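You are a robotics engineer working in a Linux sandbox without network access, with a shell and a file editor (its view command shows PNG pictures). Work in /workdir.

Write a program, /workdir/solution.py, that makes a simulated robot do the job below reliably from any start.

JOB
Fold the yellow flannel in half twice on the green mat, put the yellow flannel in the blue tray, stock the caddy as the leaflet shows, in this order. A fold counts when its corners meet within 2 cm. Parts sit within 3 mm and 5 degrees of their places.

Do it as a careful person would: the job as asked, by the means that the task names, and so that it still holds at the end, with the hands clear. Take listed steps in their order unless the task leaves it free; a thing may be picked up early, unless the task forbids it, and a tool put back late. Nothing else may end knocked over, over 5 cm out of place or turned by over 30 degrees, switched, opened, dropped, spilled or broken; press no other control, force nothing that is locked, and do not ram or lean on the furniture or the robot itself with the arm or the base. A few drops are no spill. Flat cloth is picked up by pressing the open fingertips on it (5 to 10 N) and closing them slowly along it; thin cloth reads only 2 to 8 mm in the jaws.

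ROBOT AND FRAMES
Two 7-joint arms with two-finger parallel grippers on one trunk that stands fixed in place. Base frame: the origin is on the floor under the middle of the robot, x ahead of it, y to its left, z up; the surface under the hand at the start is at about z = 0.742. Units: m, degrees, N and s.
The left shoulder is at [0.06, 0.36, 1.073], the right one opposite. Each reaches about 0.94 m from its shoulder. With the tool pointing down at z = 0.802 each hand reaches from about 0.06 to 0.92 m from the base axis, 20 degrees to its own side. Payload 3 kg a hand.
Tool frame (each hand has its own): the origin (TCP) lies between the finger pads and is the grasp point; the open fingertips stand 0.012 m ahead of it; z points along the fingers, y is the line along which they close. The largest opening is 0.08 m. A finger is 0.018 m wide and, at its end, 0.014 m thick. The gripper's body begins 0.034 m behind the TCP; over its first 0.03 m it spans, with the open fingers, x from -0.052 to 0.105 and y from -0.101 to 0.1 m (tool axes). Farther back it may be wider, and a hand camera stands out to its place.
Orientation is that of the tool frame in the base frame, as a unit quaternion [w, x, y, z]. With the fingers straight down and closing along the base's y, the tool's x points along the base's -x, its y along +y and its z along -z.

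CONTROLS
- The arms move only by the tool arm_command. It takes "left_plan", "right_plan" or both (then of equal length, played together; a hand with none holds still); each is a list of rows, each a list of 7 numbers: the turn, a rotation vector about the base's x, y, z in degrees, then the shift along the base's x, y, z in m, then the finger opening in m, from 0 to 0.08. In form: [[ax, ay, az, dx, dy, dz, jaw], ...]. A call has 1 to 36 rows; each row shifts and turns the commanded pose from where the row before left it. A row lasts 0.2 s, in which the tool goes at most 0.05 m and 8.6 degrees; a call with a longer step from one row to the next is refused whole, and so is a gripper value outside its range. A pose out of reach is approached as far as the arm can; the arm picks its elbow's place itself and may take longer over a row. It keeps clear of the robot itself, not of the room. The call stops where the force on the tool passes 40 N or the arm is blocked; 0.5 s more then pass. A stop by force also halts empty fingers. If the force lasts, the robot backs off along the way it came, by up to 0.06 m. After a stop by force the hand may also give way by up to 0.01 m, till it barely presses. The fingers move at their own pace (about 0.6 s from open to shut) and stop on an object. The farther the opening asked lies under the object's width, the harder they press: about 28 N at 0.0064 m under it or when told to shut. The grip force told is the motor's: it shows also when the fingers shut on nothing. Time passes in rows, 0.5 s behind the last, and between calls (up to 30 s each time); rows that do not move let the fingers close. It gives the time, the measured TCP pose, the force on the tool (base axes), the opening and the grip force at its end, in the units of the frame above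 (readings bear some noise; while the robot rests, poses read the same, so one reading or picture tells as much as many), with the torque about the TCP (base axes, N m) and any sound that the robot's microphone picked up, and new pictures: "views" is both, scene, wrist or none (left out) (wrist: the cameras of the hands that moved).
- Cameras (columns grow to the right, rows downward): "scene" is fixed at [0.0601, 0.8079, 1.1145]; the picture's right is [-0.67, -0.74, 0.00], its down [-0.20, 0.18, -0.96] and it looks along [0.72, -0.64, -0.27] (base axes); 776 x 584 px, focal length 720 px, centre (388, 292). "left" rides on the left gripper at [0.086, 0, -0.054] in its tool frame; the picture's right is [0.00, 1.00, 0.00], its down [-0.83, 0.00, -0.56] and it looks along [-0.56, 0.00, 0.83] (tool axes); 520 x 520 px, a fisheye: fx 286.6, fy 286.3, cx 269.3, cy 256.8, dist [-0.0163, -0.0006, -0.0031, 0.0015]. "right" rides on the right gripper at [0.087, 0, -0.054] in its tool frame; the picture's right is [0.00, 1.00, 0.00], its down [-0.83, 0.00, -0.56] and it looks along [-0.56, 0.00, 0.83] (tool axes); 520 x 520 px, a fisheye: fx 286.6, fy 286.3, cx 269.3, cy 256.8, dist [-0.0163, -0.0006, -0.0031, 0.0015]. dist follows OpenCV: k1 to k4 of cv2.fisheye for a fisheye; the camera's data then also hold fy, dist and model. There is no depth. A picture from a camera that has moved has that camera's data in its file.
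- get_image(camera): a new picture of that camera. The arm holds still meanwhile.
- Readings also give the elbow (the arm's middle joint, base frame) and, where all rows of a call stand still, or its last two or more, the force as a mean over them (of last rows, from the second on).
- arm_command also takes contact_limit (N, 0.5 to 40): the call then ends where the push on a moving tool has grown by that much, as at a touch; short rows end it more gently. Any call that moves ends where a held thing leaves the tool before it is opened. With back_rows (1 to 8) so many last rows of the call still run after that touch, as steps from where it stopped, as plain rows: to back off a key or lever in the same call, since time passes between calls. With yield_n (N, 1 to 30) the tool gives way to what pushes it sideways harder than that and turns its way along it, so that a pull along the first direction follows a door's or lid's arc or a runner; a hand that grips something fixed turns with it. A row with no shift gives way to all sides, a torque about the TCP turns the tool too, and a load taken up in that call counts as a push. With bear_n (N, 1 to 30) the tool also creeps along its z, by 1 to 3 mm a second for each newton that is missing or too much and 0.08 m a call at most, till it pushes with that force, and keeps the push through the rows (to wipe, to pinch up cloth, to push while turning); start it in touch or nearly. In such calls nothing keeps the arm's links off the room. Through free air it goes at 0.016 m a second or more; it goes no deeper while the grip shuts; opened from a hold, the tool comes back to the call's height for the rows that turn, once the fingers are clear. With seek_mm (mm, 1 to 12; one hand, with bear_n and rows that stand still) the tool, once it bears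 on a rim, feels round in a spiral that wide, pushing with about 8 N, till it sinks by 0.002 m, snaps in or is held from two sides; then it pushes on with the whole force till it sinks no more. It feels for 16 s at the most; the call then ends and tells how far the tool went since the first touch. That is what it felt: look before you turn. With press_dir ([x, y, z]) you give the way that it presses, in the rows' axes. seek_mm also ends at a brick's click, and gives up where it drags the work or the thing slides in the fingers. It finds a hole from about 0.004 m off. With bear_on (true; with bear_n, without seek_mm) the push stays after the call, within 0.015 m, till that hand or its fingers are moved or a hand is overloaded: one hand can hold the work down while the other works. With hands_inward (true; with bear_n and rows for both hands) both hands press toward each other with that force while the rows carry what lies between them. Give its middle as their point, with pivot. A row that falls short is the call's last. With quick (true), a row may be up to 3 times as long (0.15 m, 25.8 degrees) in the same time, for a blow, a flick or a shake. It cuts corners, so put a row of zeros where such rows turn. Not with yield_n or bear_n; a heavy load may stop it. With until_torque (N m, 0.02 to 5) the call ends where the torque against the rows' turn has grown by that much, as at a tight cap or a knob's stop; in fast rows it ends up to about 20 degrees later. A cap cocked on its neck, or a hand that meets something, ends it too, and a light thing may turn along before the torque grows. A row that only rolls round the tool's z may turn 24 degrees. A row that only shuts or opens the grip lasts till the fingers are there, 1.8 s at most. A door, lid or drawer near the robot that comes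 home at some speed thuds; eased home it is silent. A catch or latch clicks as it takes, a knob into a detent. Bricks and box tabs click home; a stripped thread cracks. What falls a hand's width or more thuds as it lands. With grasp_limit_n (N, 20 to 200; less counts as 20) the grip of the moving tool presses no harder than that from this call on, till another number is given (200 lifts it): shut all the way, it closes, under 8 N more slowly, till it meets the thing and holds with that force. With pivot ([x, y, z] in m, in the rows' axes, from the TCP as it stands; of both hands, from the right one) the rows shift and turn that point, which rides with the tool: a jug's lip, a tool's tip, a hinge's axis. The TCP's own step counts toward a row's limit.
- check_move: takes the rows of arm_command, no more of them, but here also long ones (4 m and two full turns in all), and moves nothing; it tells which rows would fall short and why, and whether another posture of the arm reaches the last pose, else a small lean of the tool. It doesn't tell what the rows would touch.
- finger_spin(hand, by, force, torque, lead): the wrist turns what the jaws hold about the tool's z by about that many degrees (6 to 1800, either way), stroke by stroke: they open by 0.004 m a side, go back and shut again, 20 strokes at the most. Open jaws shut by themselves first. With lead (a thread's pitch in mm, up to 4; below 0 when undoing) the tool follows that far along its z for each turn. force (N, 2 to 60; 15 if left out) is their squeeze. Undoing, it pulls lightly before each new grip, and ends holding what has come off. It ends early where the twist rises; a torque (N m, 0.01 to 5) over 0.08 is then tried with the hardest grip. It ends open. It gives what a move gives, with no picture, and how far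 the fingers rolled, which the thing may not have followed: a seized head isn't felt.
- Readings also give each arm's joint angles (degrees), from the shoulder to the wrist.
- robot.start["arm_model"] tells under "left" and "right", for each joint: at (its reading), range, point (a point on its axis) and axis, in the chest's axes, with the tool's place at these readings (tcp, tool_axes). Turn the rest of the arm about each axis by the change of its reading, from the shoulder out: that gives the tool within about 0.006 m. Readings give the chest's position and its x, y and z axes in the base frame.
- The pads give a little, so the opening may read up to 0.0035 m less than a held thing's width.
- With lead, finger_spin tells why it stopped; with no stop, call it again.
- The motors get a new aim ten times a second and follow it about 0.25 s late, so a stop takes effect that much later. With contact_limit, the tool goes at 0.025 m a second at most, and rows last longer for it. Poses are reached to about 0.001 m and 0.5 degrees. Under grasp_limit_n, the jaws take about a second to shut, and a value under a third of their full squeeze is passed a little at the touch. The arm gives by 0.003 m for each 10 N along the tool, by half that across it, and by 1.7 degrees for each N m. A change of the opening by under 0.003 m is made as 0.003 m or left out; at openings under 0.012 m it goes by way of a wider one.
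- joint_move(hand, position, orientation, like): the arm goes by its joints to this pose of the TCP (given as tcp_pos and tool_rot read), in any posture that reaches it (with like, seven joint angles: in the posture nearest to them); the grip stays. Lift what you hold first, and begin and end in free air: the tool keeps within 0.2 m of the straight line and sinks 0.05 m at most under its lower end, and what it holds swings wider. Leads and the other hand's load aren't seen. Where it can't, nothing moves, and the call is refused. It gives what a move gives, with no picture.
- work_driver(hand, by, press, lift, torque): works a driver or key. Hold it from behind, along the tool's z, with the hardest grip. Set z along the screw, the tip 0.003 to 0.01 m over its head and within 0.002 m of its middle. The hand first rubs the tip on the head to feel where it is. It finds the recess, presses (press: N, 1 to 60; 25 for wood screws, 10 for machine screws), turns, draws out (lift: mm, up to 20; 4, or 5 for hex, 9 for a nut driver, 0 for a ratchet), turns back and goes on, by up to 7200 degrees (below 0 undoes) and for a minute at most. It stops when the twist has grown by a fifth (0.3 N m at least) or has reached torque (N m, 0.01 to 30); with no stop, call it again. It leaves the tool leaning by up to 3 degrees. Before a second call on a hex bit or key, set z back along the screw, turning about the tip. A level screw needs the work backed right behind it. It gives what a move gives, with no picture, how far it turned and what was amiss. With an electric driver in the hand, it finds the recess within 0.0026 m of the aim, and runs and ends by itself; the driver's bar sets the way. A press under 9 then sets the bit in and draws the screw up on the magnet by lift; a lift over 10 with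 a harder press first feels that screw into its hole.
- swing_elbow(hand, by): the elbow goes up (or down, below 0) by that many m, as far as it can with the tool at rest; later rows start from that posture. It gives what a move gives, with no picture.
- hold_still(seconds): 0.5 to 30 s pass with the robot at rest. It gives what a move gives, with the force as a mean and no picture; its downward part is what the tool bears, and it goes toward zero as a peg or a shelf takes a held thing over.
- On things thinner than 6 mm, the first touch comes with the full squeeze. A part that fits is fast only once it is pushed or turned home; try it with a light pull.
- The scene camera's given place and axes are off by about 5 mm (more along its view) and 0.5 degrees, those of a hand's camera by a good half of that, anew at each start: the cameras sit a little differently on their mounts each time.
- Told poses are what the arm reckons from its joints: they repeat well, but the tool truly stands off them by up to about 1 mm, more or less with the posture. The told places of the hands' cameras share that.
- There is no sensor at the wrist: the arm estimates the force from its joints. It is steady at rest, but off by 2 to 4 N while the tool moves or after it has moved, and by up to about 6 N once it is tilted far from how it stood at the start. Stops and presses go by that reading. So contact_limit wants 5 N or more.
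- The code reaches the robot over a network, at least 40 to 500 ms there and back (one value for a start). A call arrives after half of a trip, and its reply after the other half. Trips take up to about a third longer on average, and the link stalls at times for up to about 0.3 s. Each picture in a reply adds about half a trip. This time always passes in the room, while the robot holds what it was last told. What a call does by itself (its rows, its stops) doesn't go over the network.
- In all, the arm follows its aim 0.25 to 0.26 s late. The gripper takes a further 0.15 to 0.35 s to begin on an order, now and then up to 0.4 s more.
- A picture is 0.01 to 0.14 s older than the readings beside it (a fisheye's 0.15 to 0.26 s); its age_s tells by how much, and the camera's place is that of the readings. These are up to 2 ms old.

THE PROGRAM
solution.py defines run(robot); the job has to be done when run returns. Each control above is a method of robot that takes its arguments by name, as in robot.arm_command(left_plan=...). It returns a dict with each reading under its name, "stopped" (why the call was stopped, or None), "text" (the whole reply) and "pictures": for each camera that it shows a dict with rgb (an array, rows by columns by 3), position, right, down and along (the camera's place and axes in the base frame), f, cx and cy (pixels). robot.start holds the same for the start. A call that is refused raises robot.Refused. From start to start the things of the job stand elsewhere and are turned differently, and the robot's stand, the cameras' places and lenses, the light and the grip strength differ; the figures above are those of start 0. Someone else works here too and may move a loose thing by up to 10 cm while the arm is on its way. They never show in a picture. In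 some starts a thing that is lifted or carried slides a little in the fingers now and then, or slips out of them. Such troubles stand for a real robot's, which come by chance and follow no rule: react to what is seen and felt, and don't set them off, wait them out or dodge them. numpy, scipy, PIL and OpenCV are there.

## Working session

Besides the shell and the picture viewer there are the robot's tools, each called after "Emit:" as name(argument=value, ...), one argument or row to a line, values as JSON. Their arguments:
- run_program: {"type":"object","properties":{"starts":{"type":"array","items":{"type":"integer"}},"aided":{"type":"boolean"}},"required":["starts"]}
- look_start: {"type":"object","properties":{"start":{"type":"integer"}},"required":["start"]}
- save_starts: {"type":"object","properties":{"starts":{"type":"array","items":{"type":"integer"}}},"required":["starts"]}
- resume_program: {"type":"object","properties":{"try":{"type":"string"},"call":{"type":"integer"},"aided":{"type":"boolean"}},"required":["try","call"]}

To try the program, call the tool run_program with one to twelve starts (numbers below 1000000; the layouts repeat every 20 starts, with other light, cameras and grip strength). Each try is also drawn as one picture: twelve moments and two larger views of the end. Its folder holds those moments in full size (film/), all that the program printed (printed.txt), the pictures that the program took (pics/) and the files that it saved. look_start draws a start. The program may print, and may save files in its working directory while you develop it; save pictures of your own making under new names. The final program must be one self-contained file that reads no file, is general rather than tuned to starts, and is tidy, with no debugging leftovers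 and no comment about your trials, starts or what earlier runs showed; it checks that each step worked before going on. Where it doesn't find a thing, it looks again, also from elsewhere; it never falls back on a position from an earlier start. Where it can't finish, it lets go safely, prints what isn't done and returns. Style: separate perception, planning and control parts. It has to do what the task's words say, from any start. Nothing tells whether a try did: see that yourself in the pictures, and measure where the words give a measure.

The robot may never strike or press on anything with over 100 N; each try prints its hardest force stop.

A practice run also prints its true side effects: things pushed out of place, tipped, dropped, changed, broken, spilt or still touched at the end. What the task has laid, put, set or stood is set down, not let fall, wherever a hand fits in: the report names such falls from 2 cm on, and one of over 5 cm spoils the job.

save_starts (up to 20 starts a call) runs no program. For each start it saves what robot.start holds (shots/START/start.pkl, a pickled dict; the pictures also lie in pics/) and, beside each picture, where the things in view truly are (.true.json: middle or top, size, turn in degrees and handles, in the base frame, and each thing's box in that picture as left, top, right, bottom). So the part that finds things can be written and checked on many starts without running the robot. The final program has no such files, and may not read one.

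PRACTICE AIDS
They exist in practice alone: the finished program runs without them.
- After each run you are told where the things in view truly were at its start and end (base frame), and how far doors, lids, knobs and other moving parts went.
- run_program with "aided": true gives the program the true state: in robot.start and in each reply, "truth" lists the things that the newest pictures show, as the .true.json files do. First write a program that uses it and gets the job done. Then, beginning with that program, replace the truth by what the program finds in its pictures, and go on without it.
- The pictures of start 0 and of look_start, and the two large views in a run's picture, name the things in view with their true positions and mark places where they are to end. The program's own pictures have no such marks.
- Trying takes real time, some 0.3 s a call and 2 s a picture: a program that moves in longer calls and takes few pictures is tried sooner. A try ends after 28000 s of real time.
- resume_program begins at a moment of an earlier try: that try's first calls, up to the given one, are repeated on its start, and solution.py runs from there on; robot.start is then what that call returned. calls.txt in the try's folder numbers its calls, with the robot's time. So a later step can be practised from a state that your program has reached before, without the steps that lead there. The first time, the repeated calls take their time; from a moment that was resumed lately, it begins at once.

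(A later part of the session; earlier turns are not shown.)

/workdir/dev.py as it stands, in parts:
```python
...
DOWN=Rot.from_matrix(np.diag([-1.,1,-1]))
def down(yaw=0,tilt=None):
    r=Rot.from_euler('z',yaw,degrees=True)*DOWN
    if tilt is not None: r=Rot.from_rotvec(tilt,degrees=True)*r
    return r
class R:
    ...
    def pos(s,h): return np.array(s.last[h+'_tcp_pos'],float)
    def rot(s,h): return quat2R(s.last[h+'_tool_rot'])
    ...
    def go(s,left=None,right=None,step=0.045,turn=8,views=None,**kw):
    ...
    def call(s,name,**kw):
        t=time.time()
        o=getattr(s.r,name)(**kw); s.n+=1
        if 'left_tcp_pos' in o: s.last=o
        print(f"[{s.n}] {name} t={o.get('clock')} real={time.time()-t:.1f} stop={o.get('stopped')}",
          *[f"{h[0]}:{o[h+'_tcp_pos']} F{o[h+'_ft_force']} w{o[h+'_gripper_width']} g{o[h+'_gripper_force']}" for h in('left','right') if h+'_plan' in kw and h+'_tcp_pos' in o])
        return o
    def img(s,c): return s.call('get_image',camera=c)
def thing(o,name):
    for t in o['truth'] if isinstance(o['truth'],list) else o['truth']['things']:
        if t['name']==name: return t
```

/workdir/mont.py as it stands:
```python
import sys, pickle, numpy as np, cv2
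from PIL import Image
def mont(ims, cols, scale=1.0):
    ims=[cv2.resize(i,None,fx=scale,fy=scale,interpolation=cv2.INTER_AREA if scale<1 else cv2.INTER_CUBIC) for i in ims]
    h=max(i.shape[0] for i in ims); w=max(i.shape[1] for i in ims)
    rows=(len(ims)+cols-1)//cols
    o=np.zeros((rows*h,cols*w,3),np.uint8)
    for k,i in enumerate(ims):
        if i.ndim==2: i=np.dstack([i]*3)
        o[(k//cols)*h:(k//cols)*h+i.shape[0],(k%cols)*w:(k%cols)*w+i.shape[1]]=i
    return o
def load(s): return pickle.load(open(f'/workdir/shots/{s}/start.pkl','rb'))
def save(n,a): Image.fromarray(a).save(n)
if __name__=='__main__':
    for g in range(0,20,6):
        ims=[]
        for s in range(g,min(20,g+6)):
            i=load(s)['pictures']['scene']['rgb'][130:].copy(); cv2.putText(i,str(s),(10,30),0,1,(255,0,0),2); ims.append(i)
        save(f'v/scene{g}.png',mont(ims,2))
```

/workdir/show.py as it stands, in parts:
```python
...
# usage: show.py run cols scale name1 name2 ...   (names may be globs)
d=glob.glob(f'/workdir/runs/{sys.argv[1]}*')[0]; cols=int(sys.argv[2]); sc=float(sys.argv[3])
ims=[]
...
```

View /workdir/v/a.png

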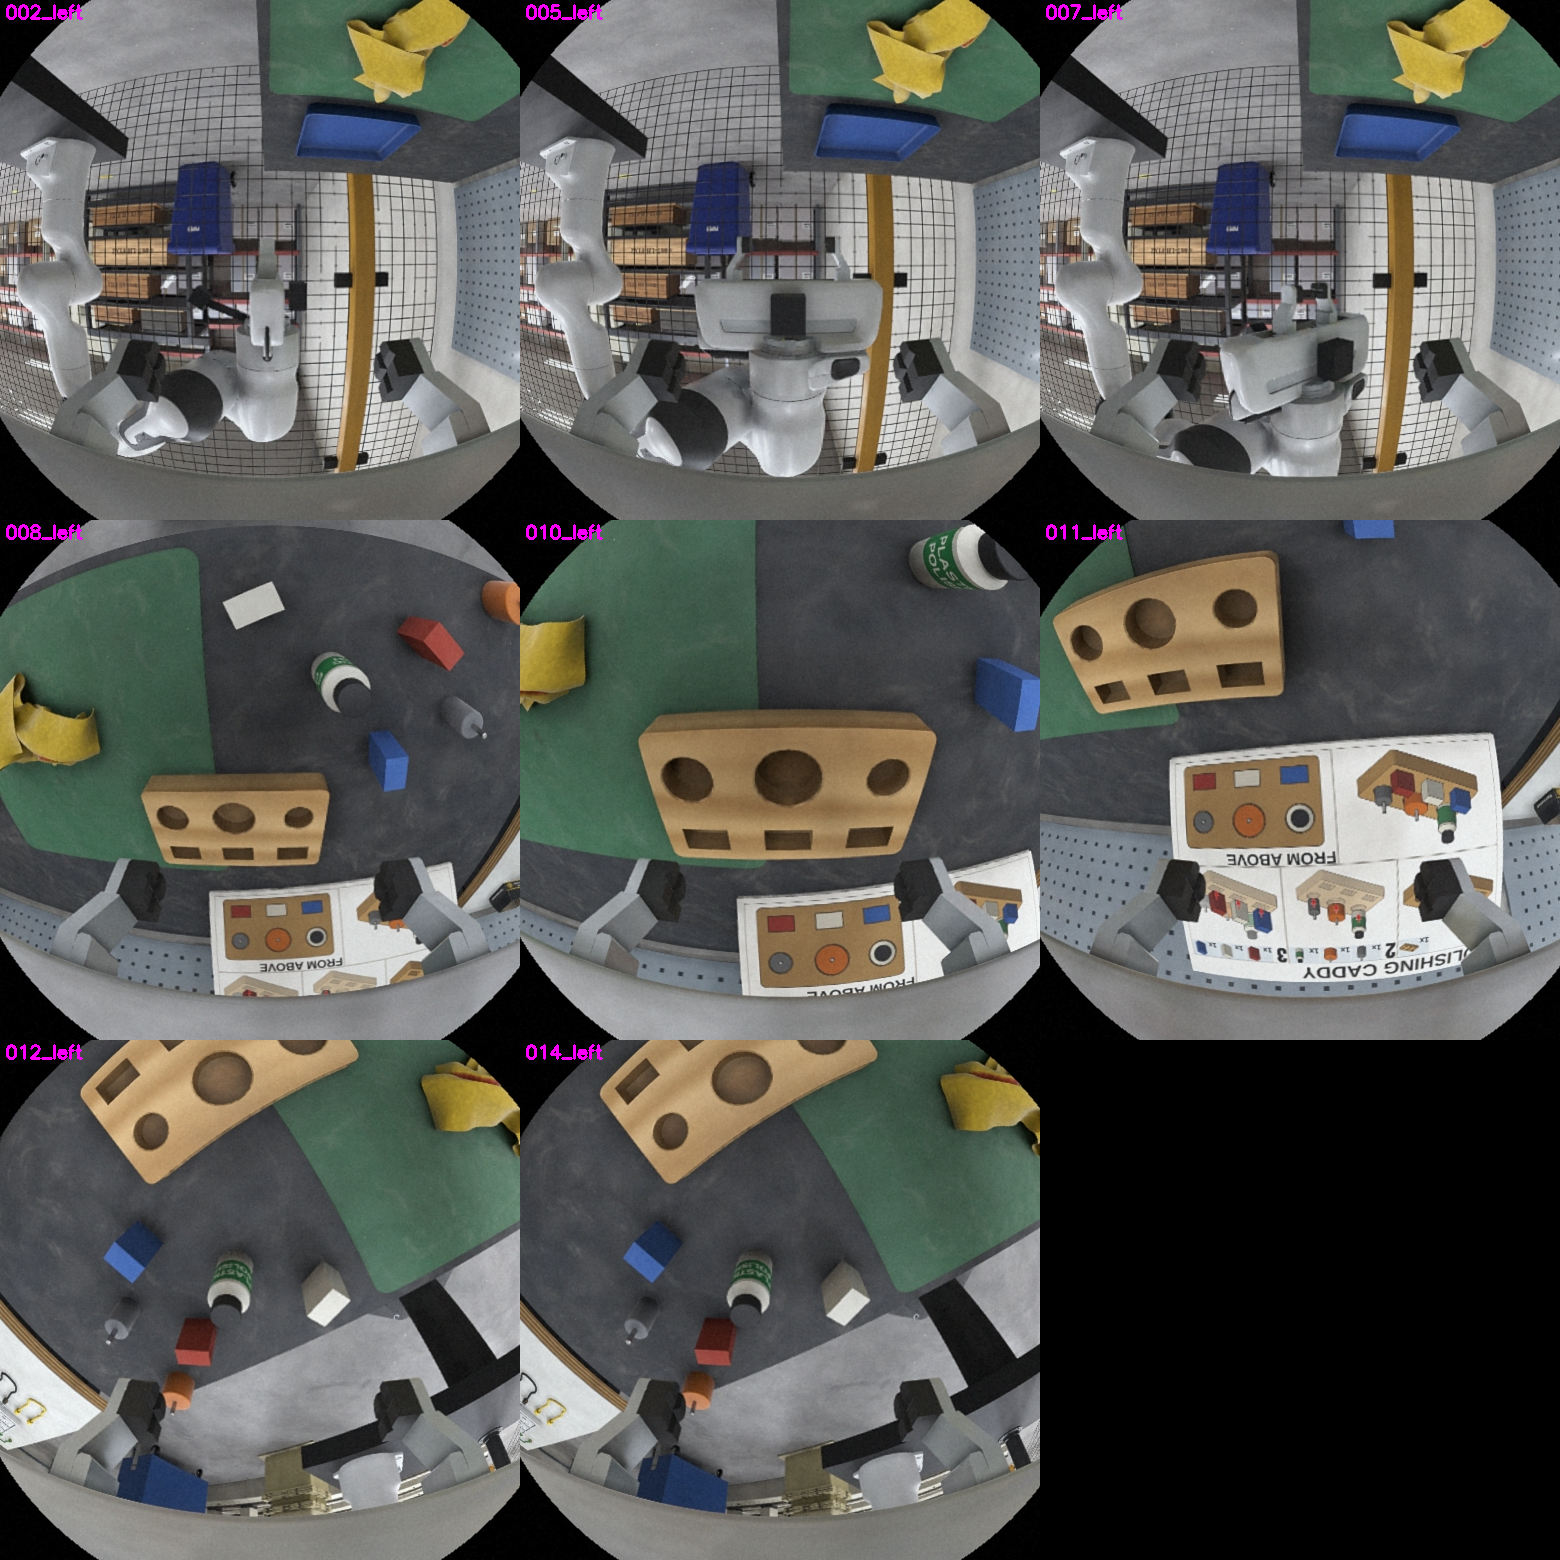

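```bash
cd /workdir; cat > cam.py <<'E'
import numpy as np, json, cv2, glob
from PIL import Image
def loadpic(f):
    f=f[:-4] if f.endswith('.png') else f
    p=json.load(open(f+'.json')); p['rgb']=np.array(Image.open(f+'.png').convert('RGB')); return p
def project(p,X):
    M=np.array([p['right'],p['down'],p['along']],float)
    c=(np.asarray(X,float)-np.array(p['position']))@M.T
    if 'dist' in p:
        r=np.hypot(c[...,0],c[...,1]); th=np.arctan2(r,c[...,2]); k=p['dist']; t2=th*th
        d=th*(1+t2*(k[0]+t2*(k[1]+t2*(k[2]+t2*k[3]))))/np.maximum(r,1e-9)
        return np.stack([p['cx']+p['f']*d*c[...,0],p['cy']+p['fy']*d*c[...,1]],-1)
    return np.stack([p['cx']+p['f']*c[...,0]/c[...,2],p['cy']+p['f']*c[...,1]/c[...,2]],-1)
def plane(p,o,u,v,nu,nv):
    X=np.array(o)+np.arange(nu)[None,:,None]*np.array(u)+np.arange(nv)[:,None,None]*np.array(v)
    m=project(p,X).astype(np.float32)
    return cv2.remap(p['rgb'],m[...,0],m[...,1],cv2.INTER_CUBIC)
def grid(i,step,c=(255,0,0)):
    i=i.copy(); j=i.copy()
    j[::step]=c; j[:,::step]=c
    return cv2.addWeighted(i,0.7,j,0.3,0)
E
python3 -c "
from cam import *; from mont import *
d='runs/003_start0/pics/'
a=plane(loadpic(d+'002_left'),[0.5488-0.15,-0.2,1.0004+0.26],[0.0004,0,0],[0,0,-0.0004],750,750)
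b=plane(loadpic(d+'005_left'),[0.5514-0.15,-0.1194,0.9998+0.26],[0.0004,0,0],[0,0,-0.0004],750,750)
a=grid(a,25);b=grid(b,25)
for i in (a,b): cv2.circle(i,(375,650),4,(0,255,0),-1)
c=grid(plane(loadpic(d+'010_left'),[0.847+0.08,0.21+0.12,0.773],[0,-0.00032,0],[-0.00032,0,0],750,500),31)
p=loadpic(d+'011_left'); e=cv2.resize(p['rgb'][480:190:-1,500:110:-1],None,fx=1.9,fy=1.9,interpolation=cv2.INTER_CUBIC)
save('v/a.png',mont([a,b,c,e],2))
"
```

```text
(no output)
```

View /workdir/v/a.png

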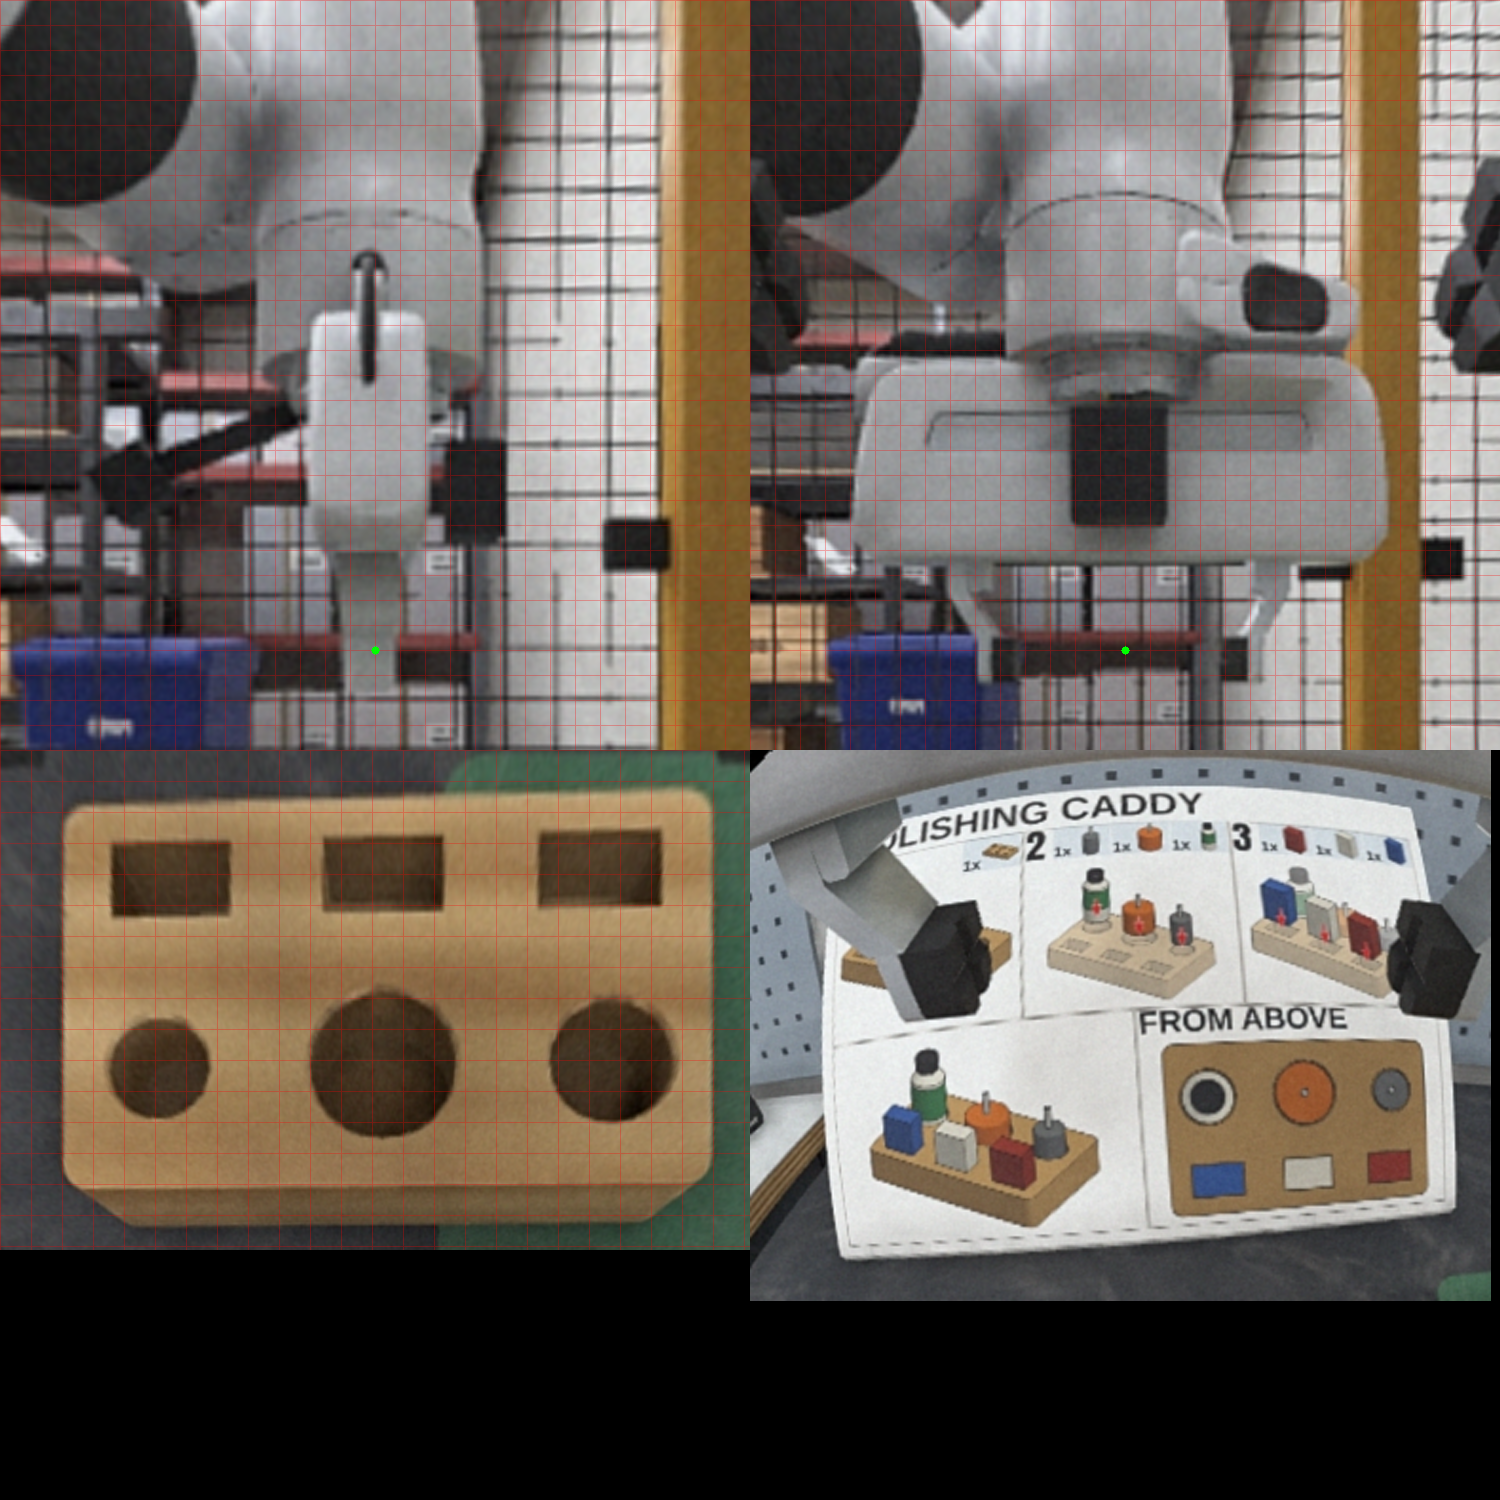

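```bash
cd /workdir; cat >> dev.py <<'E'

import cv2
from cam import project, plane
from PIL import Image
SH={'left':np.array([0.06,0.36,1.073]),'right':np.array([0.06,-0.36,1.073])}
ZT=0.742
def stretch(h,p,rot):
    z=rot.as_matrix()[:,2]; d=np.asarray(p)-0.207*z-SH[h]; a=d@z
    return np.hypot(np.linalg.norm(d-a*z)-0.088,a)
def ori(yaw,tilt=0):
    "yaw of the hand; tilt>0 points the fingers toward the hand's forward direction (away from the camera)"
    return Rot.from_euler('z',yaw,degrees=True)*Rot.from_euler('y',-tilt,degrees=True)*DOWN
def bearing(h,p): d=np.asarray(p)[:2]-SH[h][:2]; return np.degrees(np.arctan2(d[1],d[0]))
def reach(h,p,yaw=None,t0=0,tmax=80,L=0.70):
    yaw=bearing(h,p) if yaw is None else yaw
    for t in range(t0,tmax+1):
        if stretch(h,p,ori(yaw,t))<L: return ori(yaw,t)
    print('UNREACHABLE',h,p,yaw); return ori(yaw,tmax)
def corners(o): return np.array(thing(o,'yellow flannel')['own_corners'])
class X(R):
    def __init__(s,robot):
        super().__init__(robot); s.k=0
        s.mat=np.array(thing(robot.start,'green mat')['top']) if thing(robot.start,'green mat') else None
    def top(s,h,name='',o=None):
        o=o or s.img(h); p=o['pictures'][h]; m=s.mat
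        O=np.array([m[0]+0.25,m[1]+0.27,ZT+0.002])
        i=plane(p,O,[0,-0.001,0],[-0.001,0,0],540,500)
        f=thing(o,'yellow flannel')
        if f:
            for k,c in enumerate(f['own_corners']):
                q=(int((O[1]-c[1])*1000),int((O[0]-c[0])*1000)); cv2.circle(i,q,3,(255,0,255),-1); cv2.putText(i,f'{k} z{int((c[2]-ZT)*1000)}',q,0,0.5,(255,255,255),1)
            print(name,f['own_corners'],f['lies_open'],f['top_z'])
        cv2.putText(i,name,(5,490),0,0.7,(255,255,255),2)
        Image.fromarray(i).save(f'top{s.k:02d}.png'); s.k+=1
        return o
    def pinch(s,h,xy,yaw=None,jaw=0.03,force=6,tilt=None,n=5,above=0.06):
        p=np.array([xy[0],xy[1],ZT+0.014]); rot=reach(h,p,yaw,tmax=30) if tilt is None else ori(yaw,tilt)
        s.go(**{h:[(p+[0,0,above],rot,jaw),(p+[0,0,0.006],rot,jaw)]})
        s.call('arm_command',**{h+'_plan':[[0,0,0,0,0,0,jaw]]*4+[[0,0,0,0,0,0,j] for j in np.linspace(jaw,0,n+1)[1:]]+[[0,0,0,0,0,0,0]]*2},bear_n=force,press_dir=[0,0,-1])
        s.jaw[h]=0
    def lookpose(s,h,dy=0):
        p=np.array([s.mat[0]-0.08,s.mat[1]+dy,1.0]); return (p,reach(h,p,0 ),0.08)
E
cat > solution.py <<'E'
import sys; sys.path.insert(0,'/workdir')
from dev import *
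def run(robot):
    r=X(robot); m=r.mat
    c=corners(robot.start)
    d=np.array(thing(robot.start,'yellow flannel')['centre'])-c[2]; d/=np.linalg.norm(d)
    r.go(left=([0.5,0.36,1.0],down(0),0.08),right=r.lookpose('right'))
    r.top('right','heap')
    r.pinch('right',c[2][:2]+0.015*d[:2])
    p=r.pos('right')
    hi=np.array([m[0]-0.06,m[1]+0.06,1.21]); 
    r.go(right=[(p+[0,0,0.1],None,0),(hi,reach('right',hi,20),0)])
    r.call('hold_still',seconds=1.5)
    o=r.img('scene'); print(corners(o))
    a=np.array([hi[0],hi[1],1.14]); b=np.array([hi[0],m[1]-0.2,0.86]); e=np.array([hi[0],m[1]-0.27,0.80])
    r.go(right=[(a,reach('right',a,20),0),(b,reach('right',b,20),0),(e,reach('right',e,20),0)],step=0.03)
    r.go(left=r.lookpose('left',0.08))
    o=r.top('left','trail'); c=corners(o)
    d=c[2]-c[0]; d/=np.linalg.norm(d)
    r.pinch('left',c[0][:2]+0.015*d[:2])
    A=r.pos('right'); C=r.pos('left')
    def two(x,z,w):
        a=np.array([x,m[1]-0.02+w/2,z]); b=np.array([x,m[1]-0.02-w/2,z])
        return (a,reach('left',a,-20),0),(b,reach('right',b,20),0)
    l,rr=two(m[0]-0.1,1.02,0.385)
    r.go(left=l,right=rr,step=0.03); r.call('hold_still',seconds=1)
    o=r.img('scene'); print(corners(o))
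    W=[two(m[0]-0.13,0.93,0.385),two(m[0]+0.04,0.78,0.385),two(m[0]+0.06,0.765,0.385)]
    r.go(left=[w[0] for w in W],right=[w[1] for w in W],step=0.025)
    r.go(left=[(None,None,0.03)]*3,right=[(None,None,0.03)]*3)
    r.go(left=[(r.pos('left')+[0,0,0.1],None,None),r.lookpose('left',0.0)],right=[(r.pos('right')+[0,0,0.1],None,None),([0.55,-0.45,1.0],down(0),0.08)])
    r.top('left','tri')
E
```

```text
(no output)
```

Emit:
run_program(
  starts=[0,1,4,8],
  aided=true,
)

```text
start 0: the program ran to its end; ended at 42 s after 19 calls; force stops 1, the hardest at 42 N; side effects: none; picture: runs/004_start0/film.png
truly, at the start (base frame, m): yellow flannel middle [0.716, -0.055, 0.763], its own corners [[0.7, 0.059, 0.743], [0.766, -0.032, 0.745], [0.677, -0.169, 0.743], [0.727, -0.04, 0.784]], 20% lying open; green mat top [0.758, -0.02, 0.742], turned -90.0 degrees; tray top [0.728, -0.36, 0.744], turned -90.0 degrees; polishing caddy middle [0.847, 0.21, 0.758], turned 90.0 degrees; polish bottle middle [0.674, 0.305, 0.783], turned -44.0 degrees; large felt bob middle [0.567, 0.485, 0.771], turned -173.0 degrees; small felt bob middle [0.702, 0.447, 0.773], turned -116.0 degrees; compound bar middle [0.615, 0.239, 0.767], turned 113.0 degrees; compound bar middle [0.631, 0.386, 0.767], turned 55.0 degrees; compound bar middle [0.752, 0.365, 0.767], turned 10.0 degrees; blue tray middle [0.728, -0.36, 0.755], turned -90.0 degrees
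truly, at the end (base frame, m): yellow flannel middle [0.718, -0.164, 0.75], its own corners [[0.726, 0.023, 0.743], [0.715, -0.176, 0.744], [0.844, -0.25, 0.77], [0.657, -0.154, 0.743]], 44% lying open; green mat top [0.758, -0.02, 0.742], turned -90.0 degrees; tray top [0.728, -0.371, 0.744], turned -93.0 degrees; polishing caddy middle [0.873, 0.21, 0.758], turned 91.0 degrees; polish bottle middle [0.674, 0.305, 0.783], turned -44.0 degrees; large felt bob middle [0.567, 0.485, 0.771], turned -173.0 degrees; small felt bob middle [0.702, 0.447, 0.773], turned -116.0 degrees; compound bar middle [0.615, 0.239, 0.767], turned 113.0 degrees; compound bar middle [0.631, 0.386, 0.767], turned 55.0 degrees; compound bar middle [0.752, 0.365, 0.767], turned 10.0 degrees; blue tray middle [0.728, -0.371, 0.755], turned -93.0 degrees
[1] arm_command t=1.7 real=1.8 stop=None l:[0.4993, 0.36, 1.0012] F[0.6, 0.8, -2.5] w0.08 g0.0 r:[0.678, -0.0196, 0.9994] F[-0.2, -1.5, -0.7] w0.08 g0.1
[2] get_image t=None real=1.7 stop=None
heap [[0.7, 0.059, 0.743], [0.766, -0.032, 0.745], [0.677, -0.169, 0.743], [0.727, -0.04, 0.784]] 0.2 0.804
[3] arm_command t=4.5 real=3.0 stop=None r:[0.6819, -0.1547, 0.7621] F[-0.4, -0.4, -0.6] w0.0296 g0.0
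[4] arm_command t=7.9 real=9.8 stop=None r:[0.6829, -0.1557, 0.7559] F[-0.6, -2.2, 6.0] w0.0019 g27.6
[5] arm_command t=11.0 real=12.7 stop=None r:[0.6966, 0.0403, 1.2059] F[-0.7, -0.3, -0.4] w0.0019 g27.9
[6] hold_still t=13.2 real=4.2 stop=None
[7] get_image t=None real=2.2 stop=None
[[0.724 0.055 0.78 ]
 [0.754 0.023 0.925]
 [0.691 0.038 1.191]
 [0.671 0.07  0.915]]
[8] arm_command t=18.3 real=13.4 stop=None r:[0.698, -0.2898, 0.8005] F[-1.2, 0.0, -0.3] w0.0019 g28.1
[9] arm_command t=20.8 real=5.2 stop=None l:[0.6776, 0.0597, 1.0001] F[2.3, 2.4, -1.9] w0.08 g0.0
[10] get_image t=None real=2.6 stop=None
trail [[0.715, 0.063, 0.743], [0.754, -0.038, 0.75], [0.691, -0.293, 0.787], [0.696, -0.049, 0.743]] 0.43 0.796
[11] arm_command t=23.5 real=5.4 stop=None l:[0.715, 0.0484, 0.7629] F[0.0, 1.6, -0.4] w0.0295 g0.1
[12] arm_command t=26.8 real=8.5 stop=None l:[0.7163, 0.0502, 0.7569] F[3.8, 2.0, 5.3] w0.0 g21.9
[13] arm_command t=29.5 real=9.4 stop=None l:[0.6564, 0.1513, 1.0159] F[-0.5, -0.3, -1.8] w0.0 g21.3 r:[0.6579, -0.233, 1.0189] F[-0.4, 0.3, -1.1] w0.0019 g28.2
[14] hold_still t=31.3 real=3.9 stop=None
[15] get_image t=None real=1.6 stop=None
[[ 0.726  0.027  0.743]
 [ 0.716 -0.159  0.757]
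 [ 0.65  -0.236  1.006]
 [ 0.657 -0.154  0.743]]
[16] arm_command t=35.8 real=12.8 stop=stopped in row 16 (left hand): the force on the tool passed its limit at 42 N (the readings are from after the stop); the commanded pose is now the measured one l:[0.8179, 0.1498, 0.7867] F[-1.0, 2.7, 1.8] w0.0 g21.5 r:[0.8137, -0.2325, 0.7666] F[0.2, -0.8, -0.5] w0.0019 g28.6
[17] arm_command t=38.3 real=6.5 stop=None l:[0.8179, 0.15, 0.7869] F[1.2, 2.9, -1.1] w0.0299 g0.1 r:[0.8135, -0.2326, 0.7662] F[0.7, -0.8, -0.3] w0.0299 g0.1
[18] arm_command t=41.6 real=6.3 stop=None l:[0.6783, -0.0198, 0.9988] F[-0.1, 0.6, -0.7] w0.08 g0.0 r:[0.5494, -0.4507, 1.0004] F[-0.9, 0.4, -0.5] w0.08 g0.2
[19] get_image t=None real=1.8 stop=None
tri [[0.726, 0.023, 0.743], [0.715, -0.176, 0.744], [0.844, -0.25, 0.77], [0.657, -0.154, 0.743]] 0.44 0.777

start 1: the program ran to its end; ended at 48 s after 19 calls; force stops 0; side effects: none; picture: runs/004_start1/film.png
truly, at the start (base frame, m): yellow flannel middle [0.737, -0.068, 0.761], its own corners [[0.763, 0.04, 0.743], [0.795, -0.071, 0.743], [0.637, -0.129, 0.745], [0.743, -0.106, 0.778]], 22% lying open; green mat top [0.758, -0.07, 0.742], turned -90.0 degrees; tray top [0.728, -0.41, 0.744], turned -90.0 degrees; polishing caddy middle [0.856, 0.32, 0.756], turned -123.0 degrees; polish bottle middle [0.579, 0.296, 0.783], turned -93.0 degrees; large felt bob middle [0.609, 0.374, 0.771], turned 51.0 degrees; small felt bob middle [0.713, 0.341, 0.773], turned -143.0 degrees; compound bar middle [0.681, 0.428, 0.767], turned -44.0 degrees; compound bar middle [0.585, 0.437, 0.767], turned -4.0 degrees; compound bar middle [0.612, 0.193, 0.767], turned -172.0 degrees; blue tray middle [0.728, -0.41, 0.755], turned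 -90.0 degrees
truly, at the end (base frame, m): yellow flannel middle [0.714, 0.074, 0.755], its own corners [[0.819, 0.089, 0.745], [0.713, 0.161, 0.741], [0.629, -0.072, 0.743], [0.69, 0.023, 0.751]], 30% lying open; green mat top [0.758, -0.07, 0.742], turned -90.0 degrees; tray top [0.728, -0.421, 0.744], turned -93.0 degrees; polishing caddy middle [0.856, 0.32, 0.756], turned -123.0 degrees; polish bottle middle [0.579, 0.296, 0.783], turned -93.0 degrees; large felt bob middle [0.609, 0.374, 0.771], turned 51.0 degrees; small felt bob middle [0.713, 0.341, 0.773], turned -143.0 degrees; compound bar middle [0.681, 0.428, 0.767], turned -44.0 degrees; compound bar middle [0.585, 0.437, 0.767], turned -4.0 degrees; compound bar middle [0.612, 0.193, 0.767], turned -172.0 degrees; blue tray middle [0.728, -0.421, 0.755], turned -93.0 degrees
[1] arm_command t=1.8 real=1.5 stop=None l:[0.5006, 0.3601, 0.9996] F[1.1, -1.2, -2.2] w0.0799 g0.1 r:[0.678, -0.07, 0.9995] F[0.2, -0.7, 2.2] w0.0799 g0.0
[2] get_image t=None real=2.0 stop=None
heap [[0.763, 0.04, 0.743], [0.795, -0.071, 0.743], [0.637, -0.129, 0.745], [0.743, -0.106, 0.778]] 0.22 0.799
[3] arm_command t=5.2 real=3.5 stop=None r:[0.6494, -0.1213, 0.7628] F[-0.2, 0.8, 1.8] w0.0296 g0.1
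[4] arm_command t=8.8 real=13.3 stop=None r:[0.65, -0.1218, 0.7566] F[-1.4, -2.8, 6.4] w0.0 g23.7
[5] arm_command t=12.2 real=5.7 stop=None r:[0.6967, -0.0103, 1.2086] F[-1.4, 0.6, 0.7] w0.0 g24.5
[6] hold_still t=14.7 real=2.6 stop=None
[7] get_image t=None real=1.5 stop=None
[[ 0.763  0.04   0.743]
 [ 0.795 -0.071  0.743]
 [ 0.636 -0.131  0.743]
 [ 0.741 -0.107  0.773]]
[8] arm_command t=21.2 real=4.1 stop=None r:[0.6986, -0.339, 0.8013] F[-0.5, -1.7, 0.2] w0.0 g24.1
[9] arm_command t=23.9 real=2.8 stop=None l:[0.6773, 0.0101, 1.0006] F[-0.9, 0.4, 0.9] w0.0799 g0.1
[10] get_image t=None real=1.7 stop=None
trail [[0.763, 0.04, 0.743], [0.795, -0.071, 0.743], [0.636, -0.131, 0.743], [0.741, -0.107, 0.773]] 0.22 0.799
[11] arm_command t=27.2 real=3.0 stop=None l:[0.7539, 0.0271, 0.7612] F[1.0, -0.6, 0.1] w0.03 g0.1
[12] arm_command t=30.8 real=10.6 stop=None l:[0.7559, 0.0273, 0.7555] F[1.1, -1.7, 7.2] w0.0019 g29.9
[13] arm_command t=34.6 real=12.4 stop=None l:[0.6565, 0.1023, 1.0163] F[0.9, -1.1, -2.1] w0.0019 g30.1 r:[0.6578, -0.2838, 1.0191] F[0.5, -1.3, 2.0] w0.0 g24.5
[14] hold_still t=36.6 real=5.4 stop=None
[15] get_image t=None real=2.4 stop=None
[[ 0.657  0.094  0.993]
 [ 0.71   0.159  0.741]
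 [ 0.629 -0.073  0.743]
 [ 0.69   0.015  0.777]]
[16] arm_command t=41.5 real=15.3 stop=None l:[0.8178, 0.1029, 0.7661] F[-0.9, -0.8, -0.6] w0.0019 g29.5 r:[0.8177, -0.2827, 0.7656] F[-0.2, -1.1, 1.8] w0.0 g24.4
[17] arm_command t=43.5 real=5.9 stop=None l:[0.8177, 0.103, 0.7653] F[-0.9, -0.4, -0.1] w0.03 g0.1 r:[0.8176, -0.2827, 0.7652] F[-0.4, -0.8, 2.5] w0.03 g0.1
[18] arm_command t=46.8 real=6.1 stop=None l:[0.6779, -0.0696, 0.9979] F[0.8, 0.9, -0.3] w0.0799 g0.1 r:[0.5499, -0.4504, 0.9989] F[0.7, -1.4, 1.4] w0.0795 g0.1
[19] get_image t=None real=1.8 stop=None
tri [[0.819, 0.089, 0.745], [0.713, 0.161, 0.741], [0.629, -0.072, 0.743], [0.69, 0.023, 0.751]] 0.3 0.802

start 4: the program ran to its end; ended at 45 s after 19 calls; force stops 1, the hardest at 40 N; side effects: none; picture: runs/004_start4/film.png
truly, at the start (base frame, m): yellow flannel middle [0.732, -0.138, 0.761], its own corners [[0.688, -0.034, 0.743], [0.77, -0.1, 0.743], [0.679, -0.243, 0.743], [0.811, -0.171, 0.743]], 21% lying open; green mat top [0.758, -0.07, 0.742], turned -90.0 degrees; tray top [0.728, -0.41, 0.744], turned -90.0 degrees; polishing caddy middle [0.858, 0.25, 0.756], turned 39.0 degrees; polish bottle middle [0.585, 0.264, 0.783], turned 79.0 degrees; large felt bob middle [0.681, 0.235, 0.771], turned 175.0 degrees; small felt bob middle [0.818, 0.395, 0.773], turned 4.0 degrees; compound bar middle [0.696, 0.299, 0.767], turned 85.0 degrees; compound bar middle [0.666, 0.35, 0.767], turned -177.0 degrees; compound bar middle [0.57, 0.191, 0.767], turned 31.0 degrees; blue tray middle [0.728, -0.41, 0.755], turned -90.0 degrees
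truly, at the end (base frame, m): yellow flannel middle [0.711, 0.081, 0.754], its own corners [[0.799, 0.067, 0.765], [0.743, 0.173, 0.741], [0.668, -0.068, 0.743], [0.706, 0.126, 0.747]], 30% lying open; green mat top [0.758, -0.07, 0.742], turned -90.0 degrees; tray top [0.746, -0.422, 0.744], turned -94.0 degrees; polishing caddy middle [0.858, 0.25, 0.756], turned 39.0 degrees; polish bottle middle [0.585, 0.264, 0.783], turned 79.0 degrees; large felt bob middle [0.681, 0.235, 0.771], turned 175.0 degrees; small felt bob middle [0.818, 0.395, 0.773], turned 4.0 degrees; compound bar middle [0.696, 0.299, 0.767], turned 85.0 degrees; compound bar middle [0.666, 0.35, 0.767], turned -177.0 degrees; compound bar middle [0.57, 0.191, 0.767], turned 31.0 degrees; blue tray middle [0.746, -0.422, 0.755], turned -94.0 degrees
[1] arm_command t=1.4 real=1.0 stop=None l:[0.4997, 0.3601, 0.9998] F[0.3, 0.1, 1.9] w0.08 g0.0 r:[0.6776, -0.0702, 0.9991] F[-1.5, 1.0, 1.1] w0.08 g0.0
[2] get_image t=None real=1.7 stop=None
heap [[0.688, -0.034, 0.743], [0.77, -0.1, 0.743], [0.679, -0.243, 0.743], [0.811, -0.171, 0.743]] 0.21 0.791
[3] arm_command t=4.5 real=3.0 stop=None r:[0.686, -0.2299, 0.7635] F[0.3, -0.2, 1.6] w0.0296 g0.0
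[4] arm_command t=8.0 real=8.4 stop=None r:[0.6864, -0.2303, 0.7558] F[-0.6, -2.0, 6.1] w0.0 g16.2
[5] arm_command t=11.4 real=6.2 stop=None r:[0.6975, -0.0102, 1.207] F[1.4, -0.2, 1.8] w0.0 g15.9
[6] hold_still t=13.6 real=1.7 stop=None
[7] get_image t=None real=1.8 stop=None
[[ 0.688 -0.034  0.743]
 [ 0.77  -0.1    0.743]
 [ 0.678 -0.236  0.743]
 [ 0.811 -0.171  0.743]]
[8] arm_command t=18.7 real=3.7 stop=None r:[0.6979, -0.3405, 0.8014] F[0.5, 1.2, -0.5] w0.0 g16.4
[9] arm_command t=21.4 real=2.4 stop=None l:[0.6783, 0.0096, 0.9987] F[-0.2, -1.3, 1.0] w0.08 g0.0
[10] get_image t=None real=2.0 stop=None
trail [[0.688, -0.034, 0.743], [0.77, -0.1, 0.743], [0.678, -0.236, 0.743], [0.811, -0.171, 0.743]] 0.21 0.791
[11] arm_command t=24.1 real=2.7 stop=None l:[0.6879, -0.0483, 0.7635] F[0.3, -1.7, 1.6] w0.0299 g0.1
[12] arm_command t=29.1 real=14.5 stop=None l:[0.6881, -0.0492, 0.7573] F[0.1, -0.8, 5.4] w0.0016 g24.2
[13] arm_command t=32.1 real=10.7 stop=None l:[0.6576, 0.1038, 1.016] F[-1.0, -0.5, 0.2] w0.0016 g24.3 r:[0.6586, -0.283, 1.0196] F[0.1, 2.0, -1.2] w0.0 g16.0
[14] hold_still t=33.8 real=3.5 stop=None
[15] get_image t=None real=1.7 stop=None
[[ 0.638  0.083  0.955]
 [ 0.743  0.171  0.742]
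 [ 0.668 -0.068  0.743]
 [ 0.692  0.127  0.803]]
[16] arm_command t=38.5 real=13.0 stop=stopped in row 16 (right hand): the force on the tool passed its limit at 40 N (the readings are from after the stop); the commanded pose is now the measured one l:[0.8174, 0.1022, 0.7655] F[-0.6, 0.6, 1.4] w0.0016 g24.2 r:[0.8166, -0.2824, 0.7641] F[2.4, 1.3, 1.9] w0.0 g16.1
[17] arm_command t=40.6 real=6.4 stop=None l:[0.8173, 0.1025, 0.7654] F[-0.5, 1.0, 1.2] w0.0296 g0.2 r:[0.8165, -0.2825, 0.7643] F[0.8, 0.9, 1.5] w0.03 g0.0
[18] arm_command t=44.4 real=7.5 stop=None l:[0.6789, -0.0695, 0.9993] F[-0.5, -1.0, 1.4] w0.08 g0.1 r:[0.5512, -0.4482, 1.0004] F[-0.3, 0.7, 1.7] w0.08 g0.1
[19] get_image t=None real=1.8 stop=None
tri [[0.799, 0.067, 0.765], [0.743, 0.173, 0.741], [0.668, -0.068, 0.743], [0.706, 0.126, 0.747]] 0.3 0.792

start 8: the program ran to its end; ended at 47 s after 19 calls; force stops 0; side effects: none; picture: runs/004_start8/film.png
truly, at the start (base frame, m): yellow flannel middle [0.698, -0.112, 0.764], its own corners [[0.664, 0.002, 0.743], [0.737, -0.081, 0.743], [0.678, -0.24, 0.743], [0.741, -0.109, 0.76]], 19% lying open; green mat top [0.758, -0.07, 0.742], turned -90.0 degrees; tray top [0.728, -0.41, 0.744], turned -90.0 degrees; polishing caddy middle [0.823, 0.24, 0.757], turned -69.0 degrees; polish bottle middle [0.662, 0.379, 0.783], turned 35.0 degrees; large felt bob middle [0.571, 0.222, 0.771], turned -71.0 degrees; small felt bob middle [0.582, 0.37, 0.773], turned -115.0 degrees; compound bar middle [0.9, 0.422, 0.767], turned -39.0 degrees; compound bar middle [0.689, 0.268, 0.767], turned -12.0 degrees; compound bar middle [0.66, 0.199, 0.767], turned -171.0 degrees; blue tray middle [0.728, -0.41, 0.755], turned -90.0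 degrees
truly, at the end (base frame, m): yellow flannel middle [0.71, 0.06, 0.758], its own corners [[0.806, 0.107, 0.755], [0.719, 0.093, 0.743], [0.657, -0.086, 0.743], [0.714, 0.098, 0.757]], 26% lying open; green mat top [0.758, -0.07, 0.742], turned -90.0 degrees; tray top [0.727, -0.421, 0.744], turned -93.0 degrees; polishing caddy middle [0.824, 0.245, 0.757], turned -69.0 degrees; polish bottle middle [0.662, 0.379, 0.783], turned 35.0 degrees; large felt bob middle [0.571, 0.222, 0.771], turned -71.0 degrees; small felt bob middle [0.582, 0.37, 0.773], turned -115.0 degrees; compound bar middle [0.9, 0.422, 0.767], turned -39.0 degrees; compound bar middle [0.689, 0.268, 0.767], turned -12.0 degrees; compound bar middle [0.66, 0.199, 0.767], turned -171.0 degrees; blue tray middle [0.727, -0.421, 0.755], turned -93.0 degrees
[1] arm_command t=1.6 real=1.6 stop=None l:[0.5005, 0.3606, 0.9997] F[-0.9, -0.2, 1.3] w0.0801 g0.0 r:[0.6781, -0.0687, 0.9997] F[-0.4, 1.0, -0.1] w0.0801 g0.2
[2] get_image t=None real=1.6 stop=None
heap [[0.664, 0.002, 0.743], [0.737, -0.081, 0.743], [0.678, -0.24, 0.743], [0.741, -0.109, 0.76]] 0.19 0.802
[3] arm_command t=4.2 real=2.9 stop=None r:[0.6805, -0.2266, 0.7625] F[-1.5, 1.0, 1.4] w0.0297 g0.1
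[4] arm_command t=9.6 real=17.3 stop=None r:[0.6811, -0.2267, 0.7565] F[-1.0, 1.5, 6.3] w0.0 g26.8
[5] arm_command t=12.9 real=4.6 stop=None r:[0.6968, -0.0093, 1.208] F[-0.1, 0.3, 0.2] w0.0 g27.1
[6] hold_still t=15.0 real=1.8 stop=None
[7] get_image t=None real=1.7 stop=None
[[ 0.664  0.002  0.743]
 [ 0.737 -0.081  0.743]
 [ 0.678 -0.24   0.743]
 [ 0.74  -0.108  0.758]]
[8] arm_command t=19.9 real=4.2 stop=None r:[0.6984, -0.3398, 0.801] F[-1.3, -0.2, -0.1] w0.0 g27.6
[9] arm_command t=22.3 real=1.9 stop=None l:[0.6786, 0.0096, 1.0011] F[-0.2, -0.2, 0.9] w0.0801 g0.2
[10] get_image t=None real=1.9 stop=None
trail [[0.664, 0.002, 0.743], [0.737, -0.081, 0.743], [0.678, -0.24, 0.743], [0.74, -0.108, 0.758]] 0.2 0.802
[11] arm_command t=24.7 real=3.2 stop=None l:[0.6648, -0.0124, 0.7615] F[-1.2, -0.5, 0.3] w0.0301 g0.0
[12] arm_command t=32.9 real=19.2 stop=None l:[0.6657, -0.0121, 0.7574] F[0.2, 1.6, 6.0] w0.008 g15.6
[13] arm_command t=35.6 real=11.0 stop=None l:[0.6564, 0.1028, 1.0171] F[0.7, -0.6, 2.5] w0.0024 g35.4 r:[0.6585, -0.2817, 1.0195] F[0.0, 0.0, 0.0] w0.0 g27.1
[14] hold_still t=37.2 real=4.2 stop=None
[15] get_image t=None real=1.6 stop=None
[[ 0.65   0.103  0.979]
 [ 0.729  0.129  0.749]
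 [ 0.656 -0.09   0.743]
 [ 0.71   0.108  0.789]]
[16] arm_command t=41.4 real=14.3 stop=None l:[0.8181, 0.102, 0.765] F[0.0, -0.1, 2.3] w0.0024 g34.9 r:[0.8174, -0.2828, 0.7651] F[-0.1, 1.1, 0.6] w0.0 g27.5
[17] arm_command t=43.3 real=5.3 stop=None l:[0.8185, 0.1022, 0.7657] F[0.4, -3.9, 3.0] w0.0301 g0.0 r:[0.8175, -0.2829, 0.7655] F[-0.2, 1.1, 0.8] w0.0301 g0.0
[18] arm_command t=47.0 real=5.0 stop=None l:[0.6774, -0.0691, 0.9993] F[-0.1, -1.6, 2.5] w0.0794 g0.1 r:[0.5513, -0.4489, 0.9994] F[-0.7, 0.6, 0.1] w0.0801 g0.0
[19] get_image t=None real=1.6 stop=None
tri [[0.806, 0.107, 0.755], [0.719, 0.093, 0.743], [0.657, -0.086, 0.743], [0.714, 0.098, 0.757]] 0.26 0.796
```

```bash
cd /workdir; ls runs
```

```text
002_start0
003_start0
004_start0
004_start1
004_start4
004_start8
```

```bash
cd /workdir; cat > tops.py <<'E'
import sys,glob
from mont import *
# usage: tops.py run cols scale pattern
cols=int(sys.argv[2]); sc=float(sys.argv[3]); pats=sys.argv[4:] or ['top*']
ims=[]
for d in sorted(glob.glob(f'/workdir/runs/{sys.argv[1]}*'),key=lambda d:int(d.split('start')[1].split('_')[0])):
    row=[]
    for pat in pats:
      for f in sorted(glob.glob(f'{d}/{pat}.png')):
        i=np.array(Image.open(f).convert('RGB'))
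        i=cv2.resize(i,None,fx=sc,fy=sc,interpolation=cv2.INTER_AREA if sc<1 else cv2.INTER_CUBIC)
        cv2.putText(i,d.split('start')[1]+' '+f.split('/')[-1][:-4],(5,15),0,0.5,(255,0,255),2); row.append(i)
    ims+=row
save('/workdir/v/a.png',mont(ims,cols))
E
python3 tops.py 004 3 0.8
```

```text
(no output)
```

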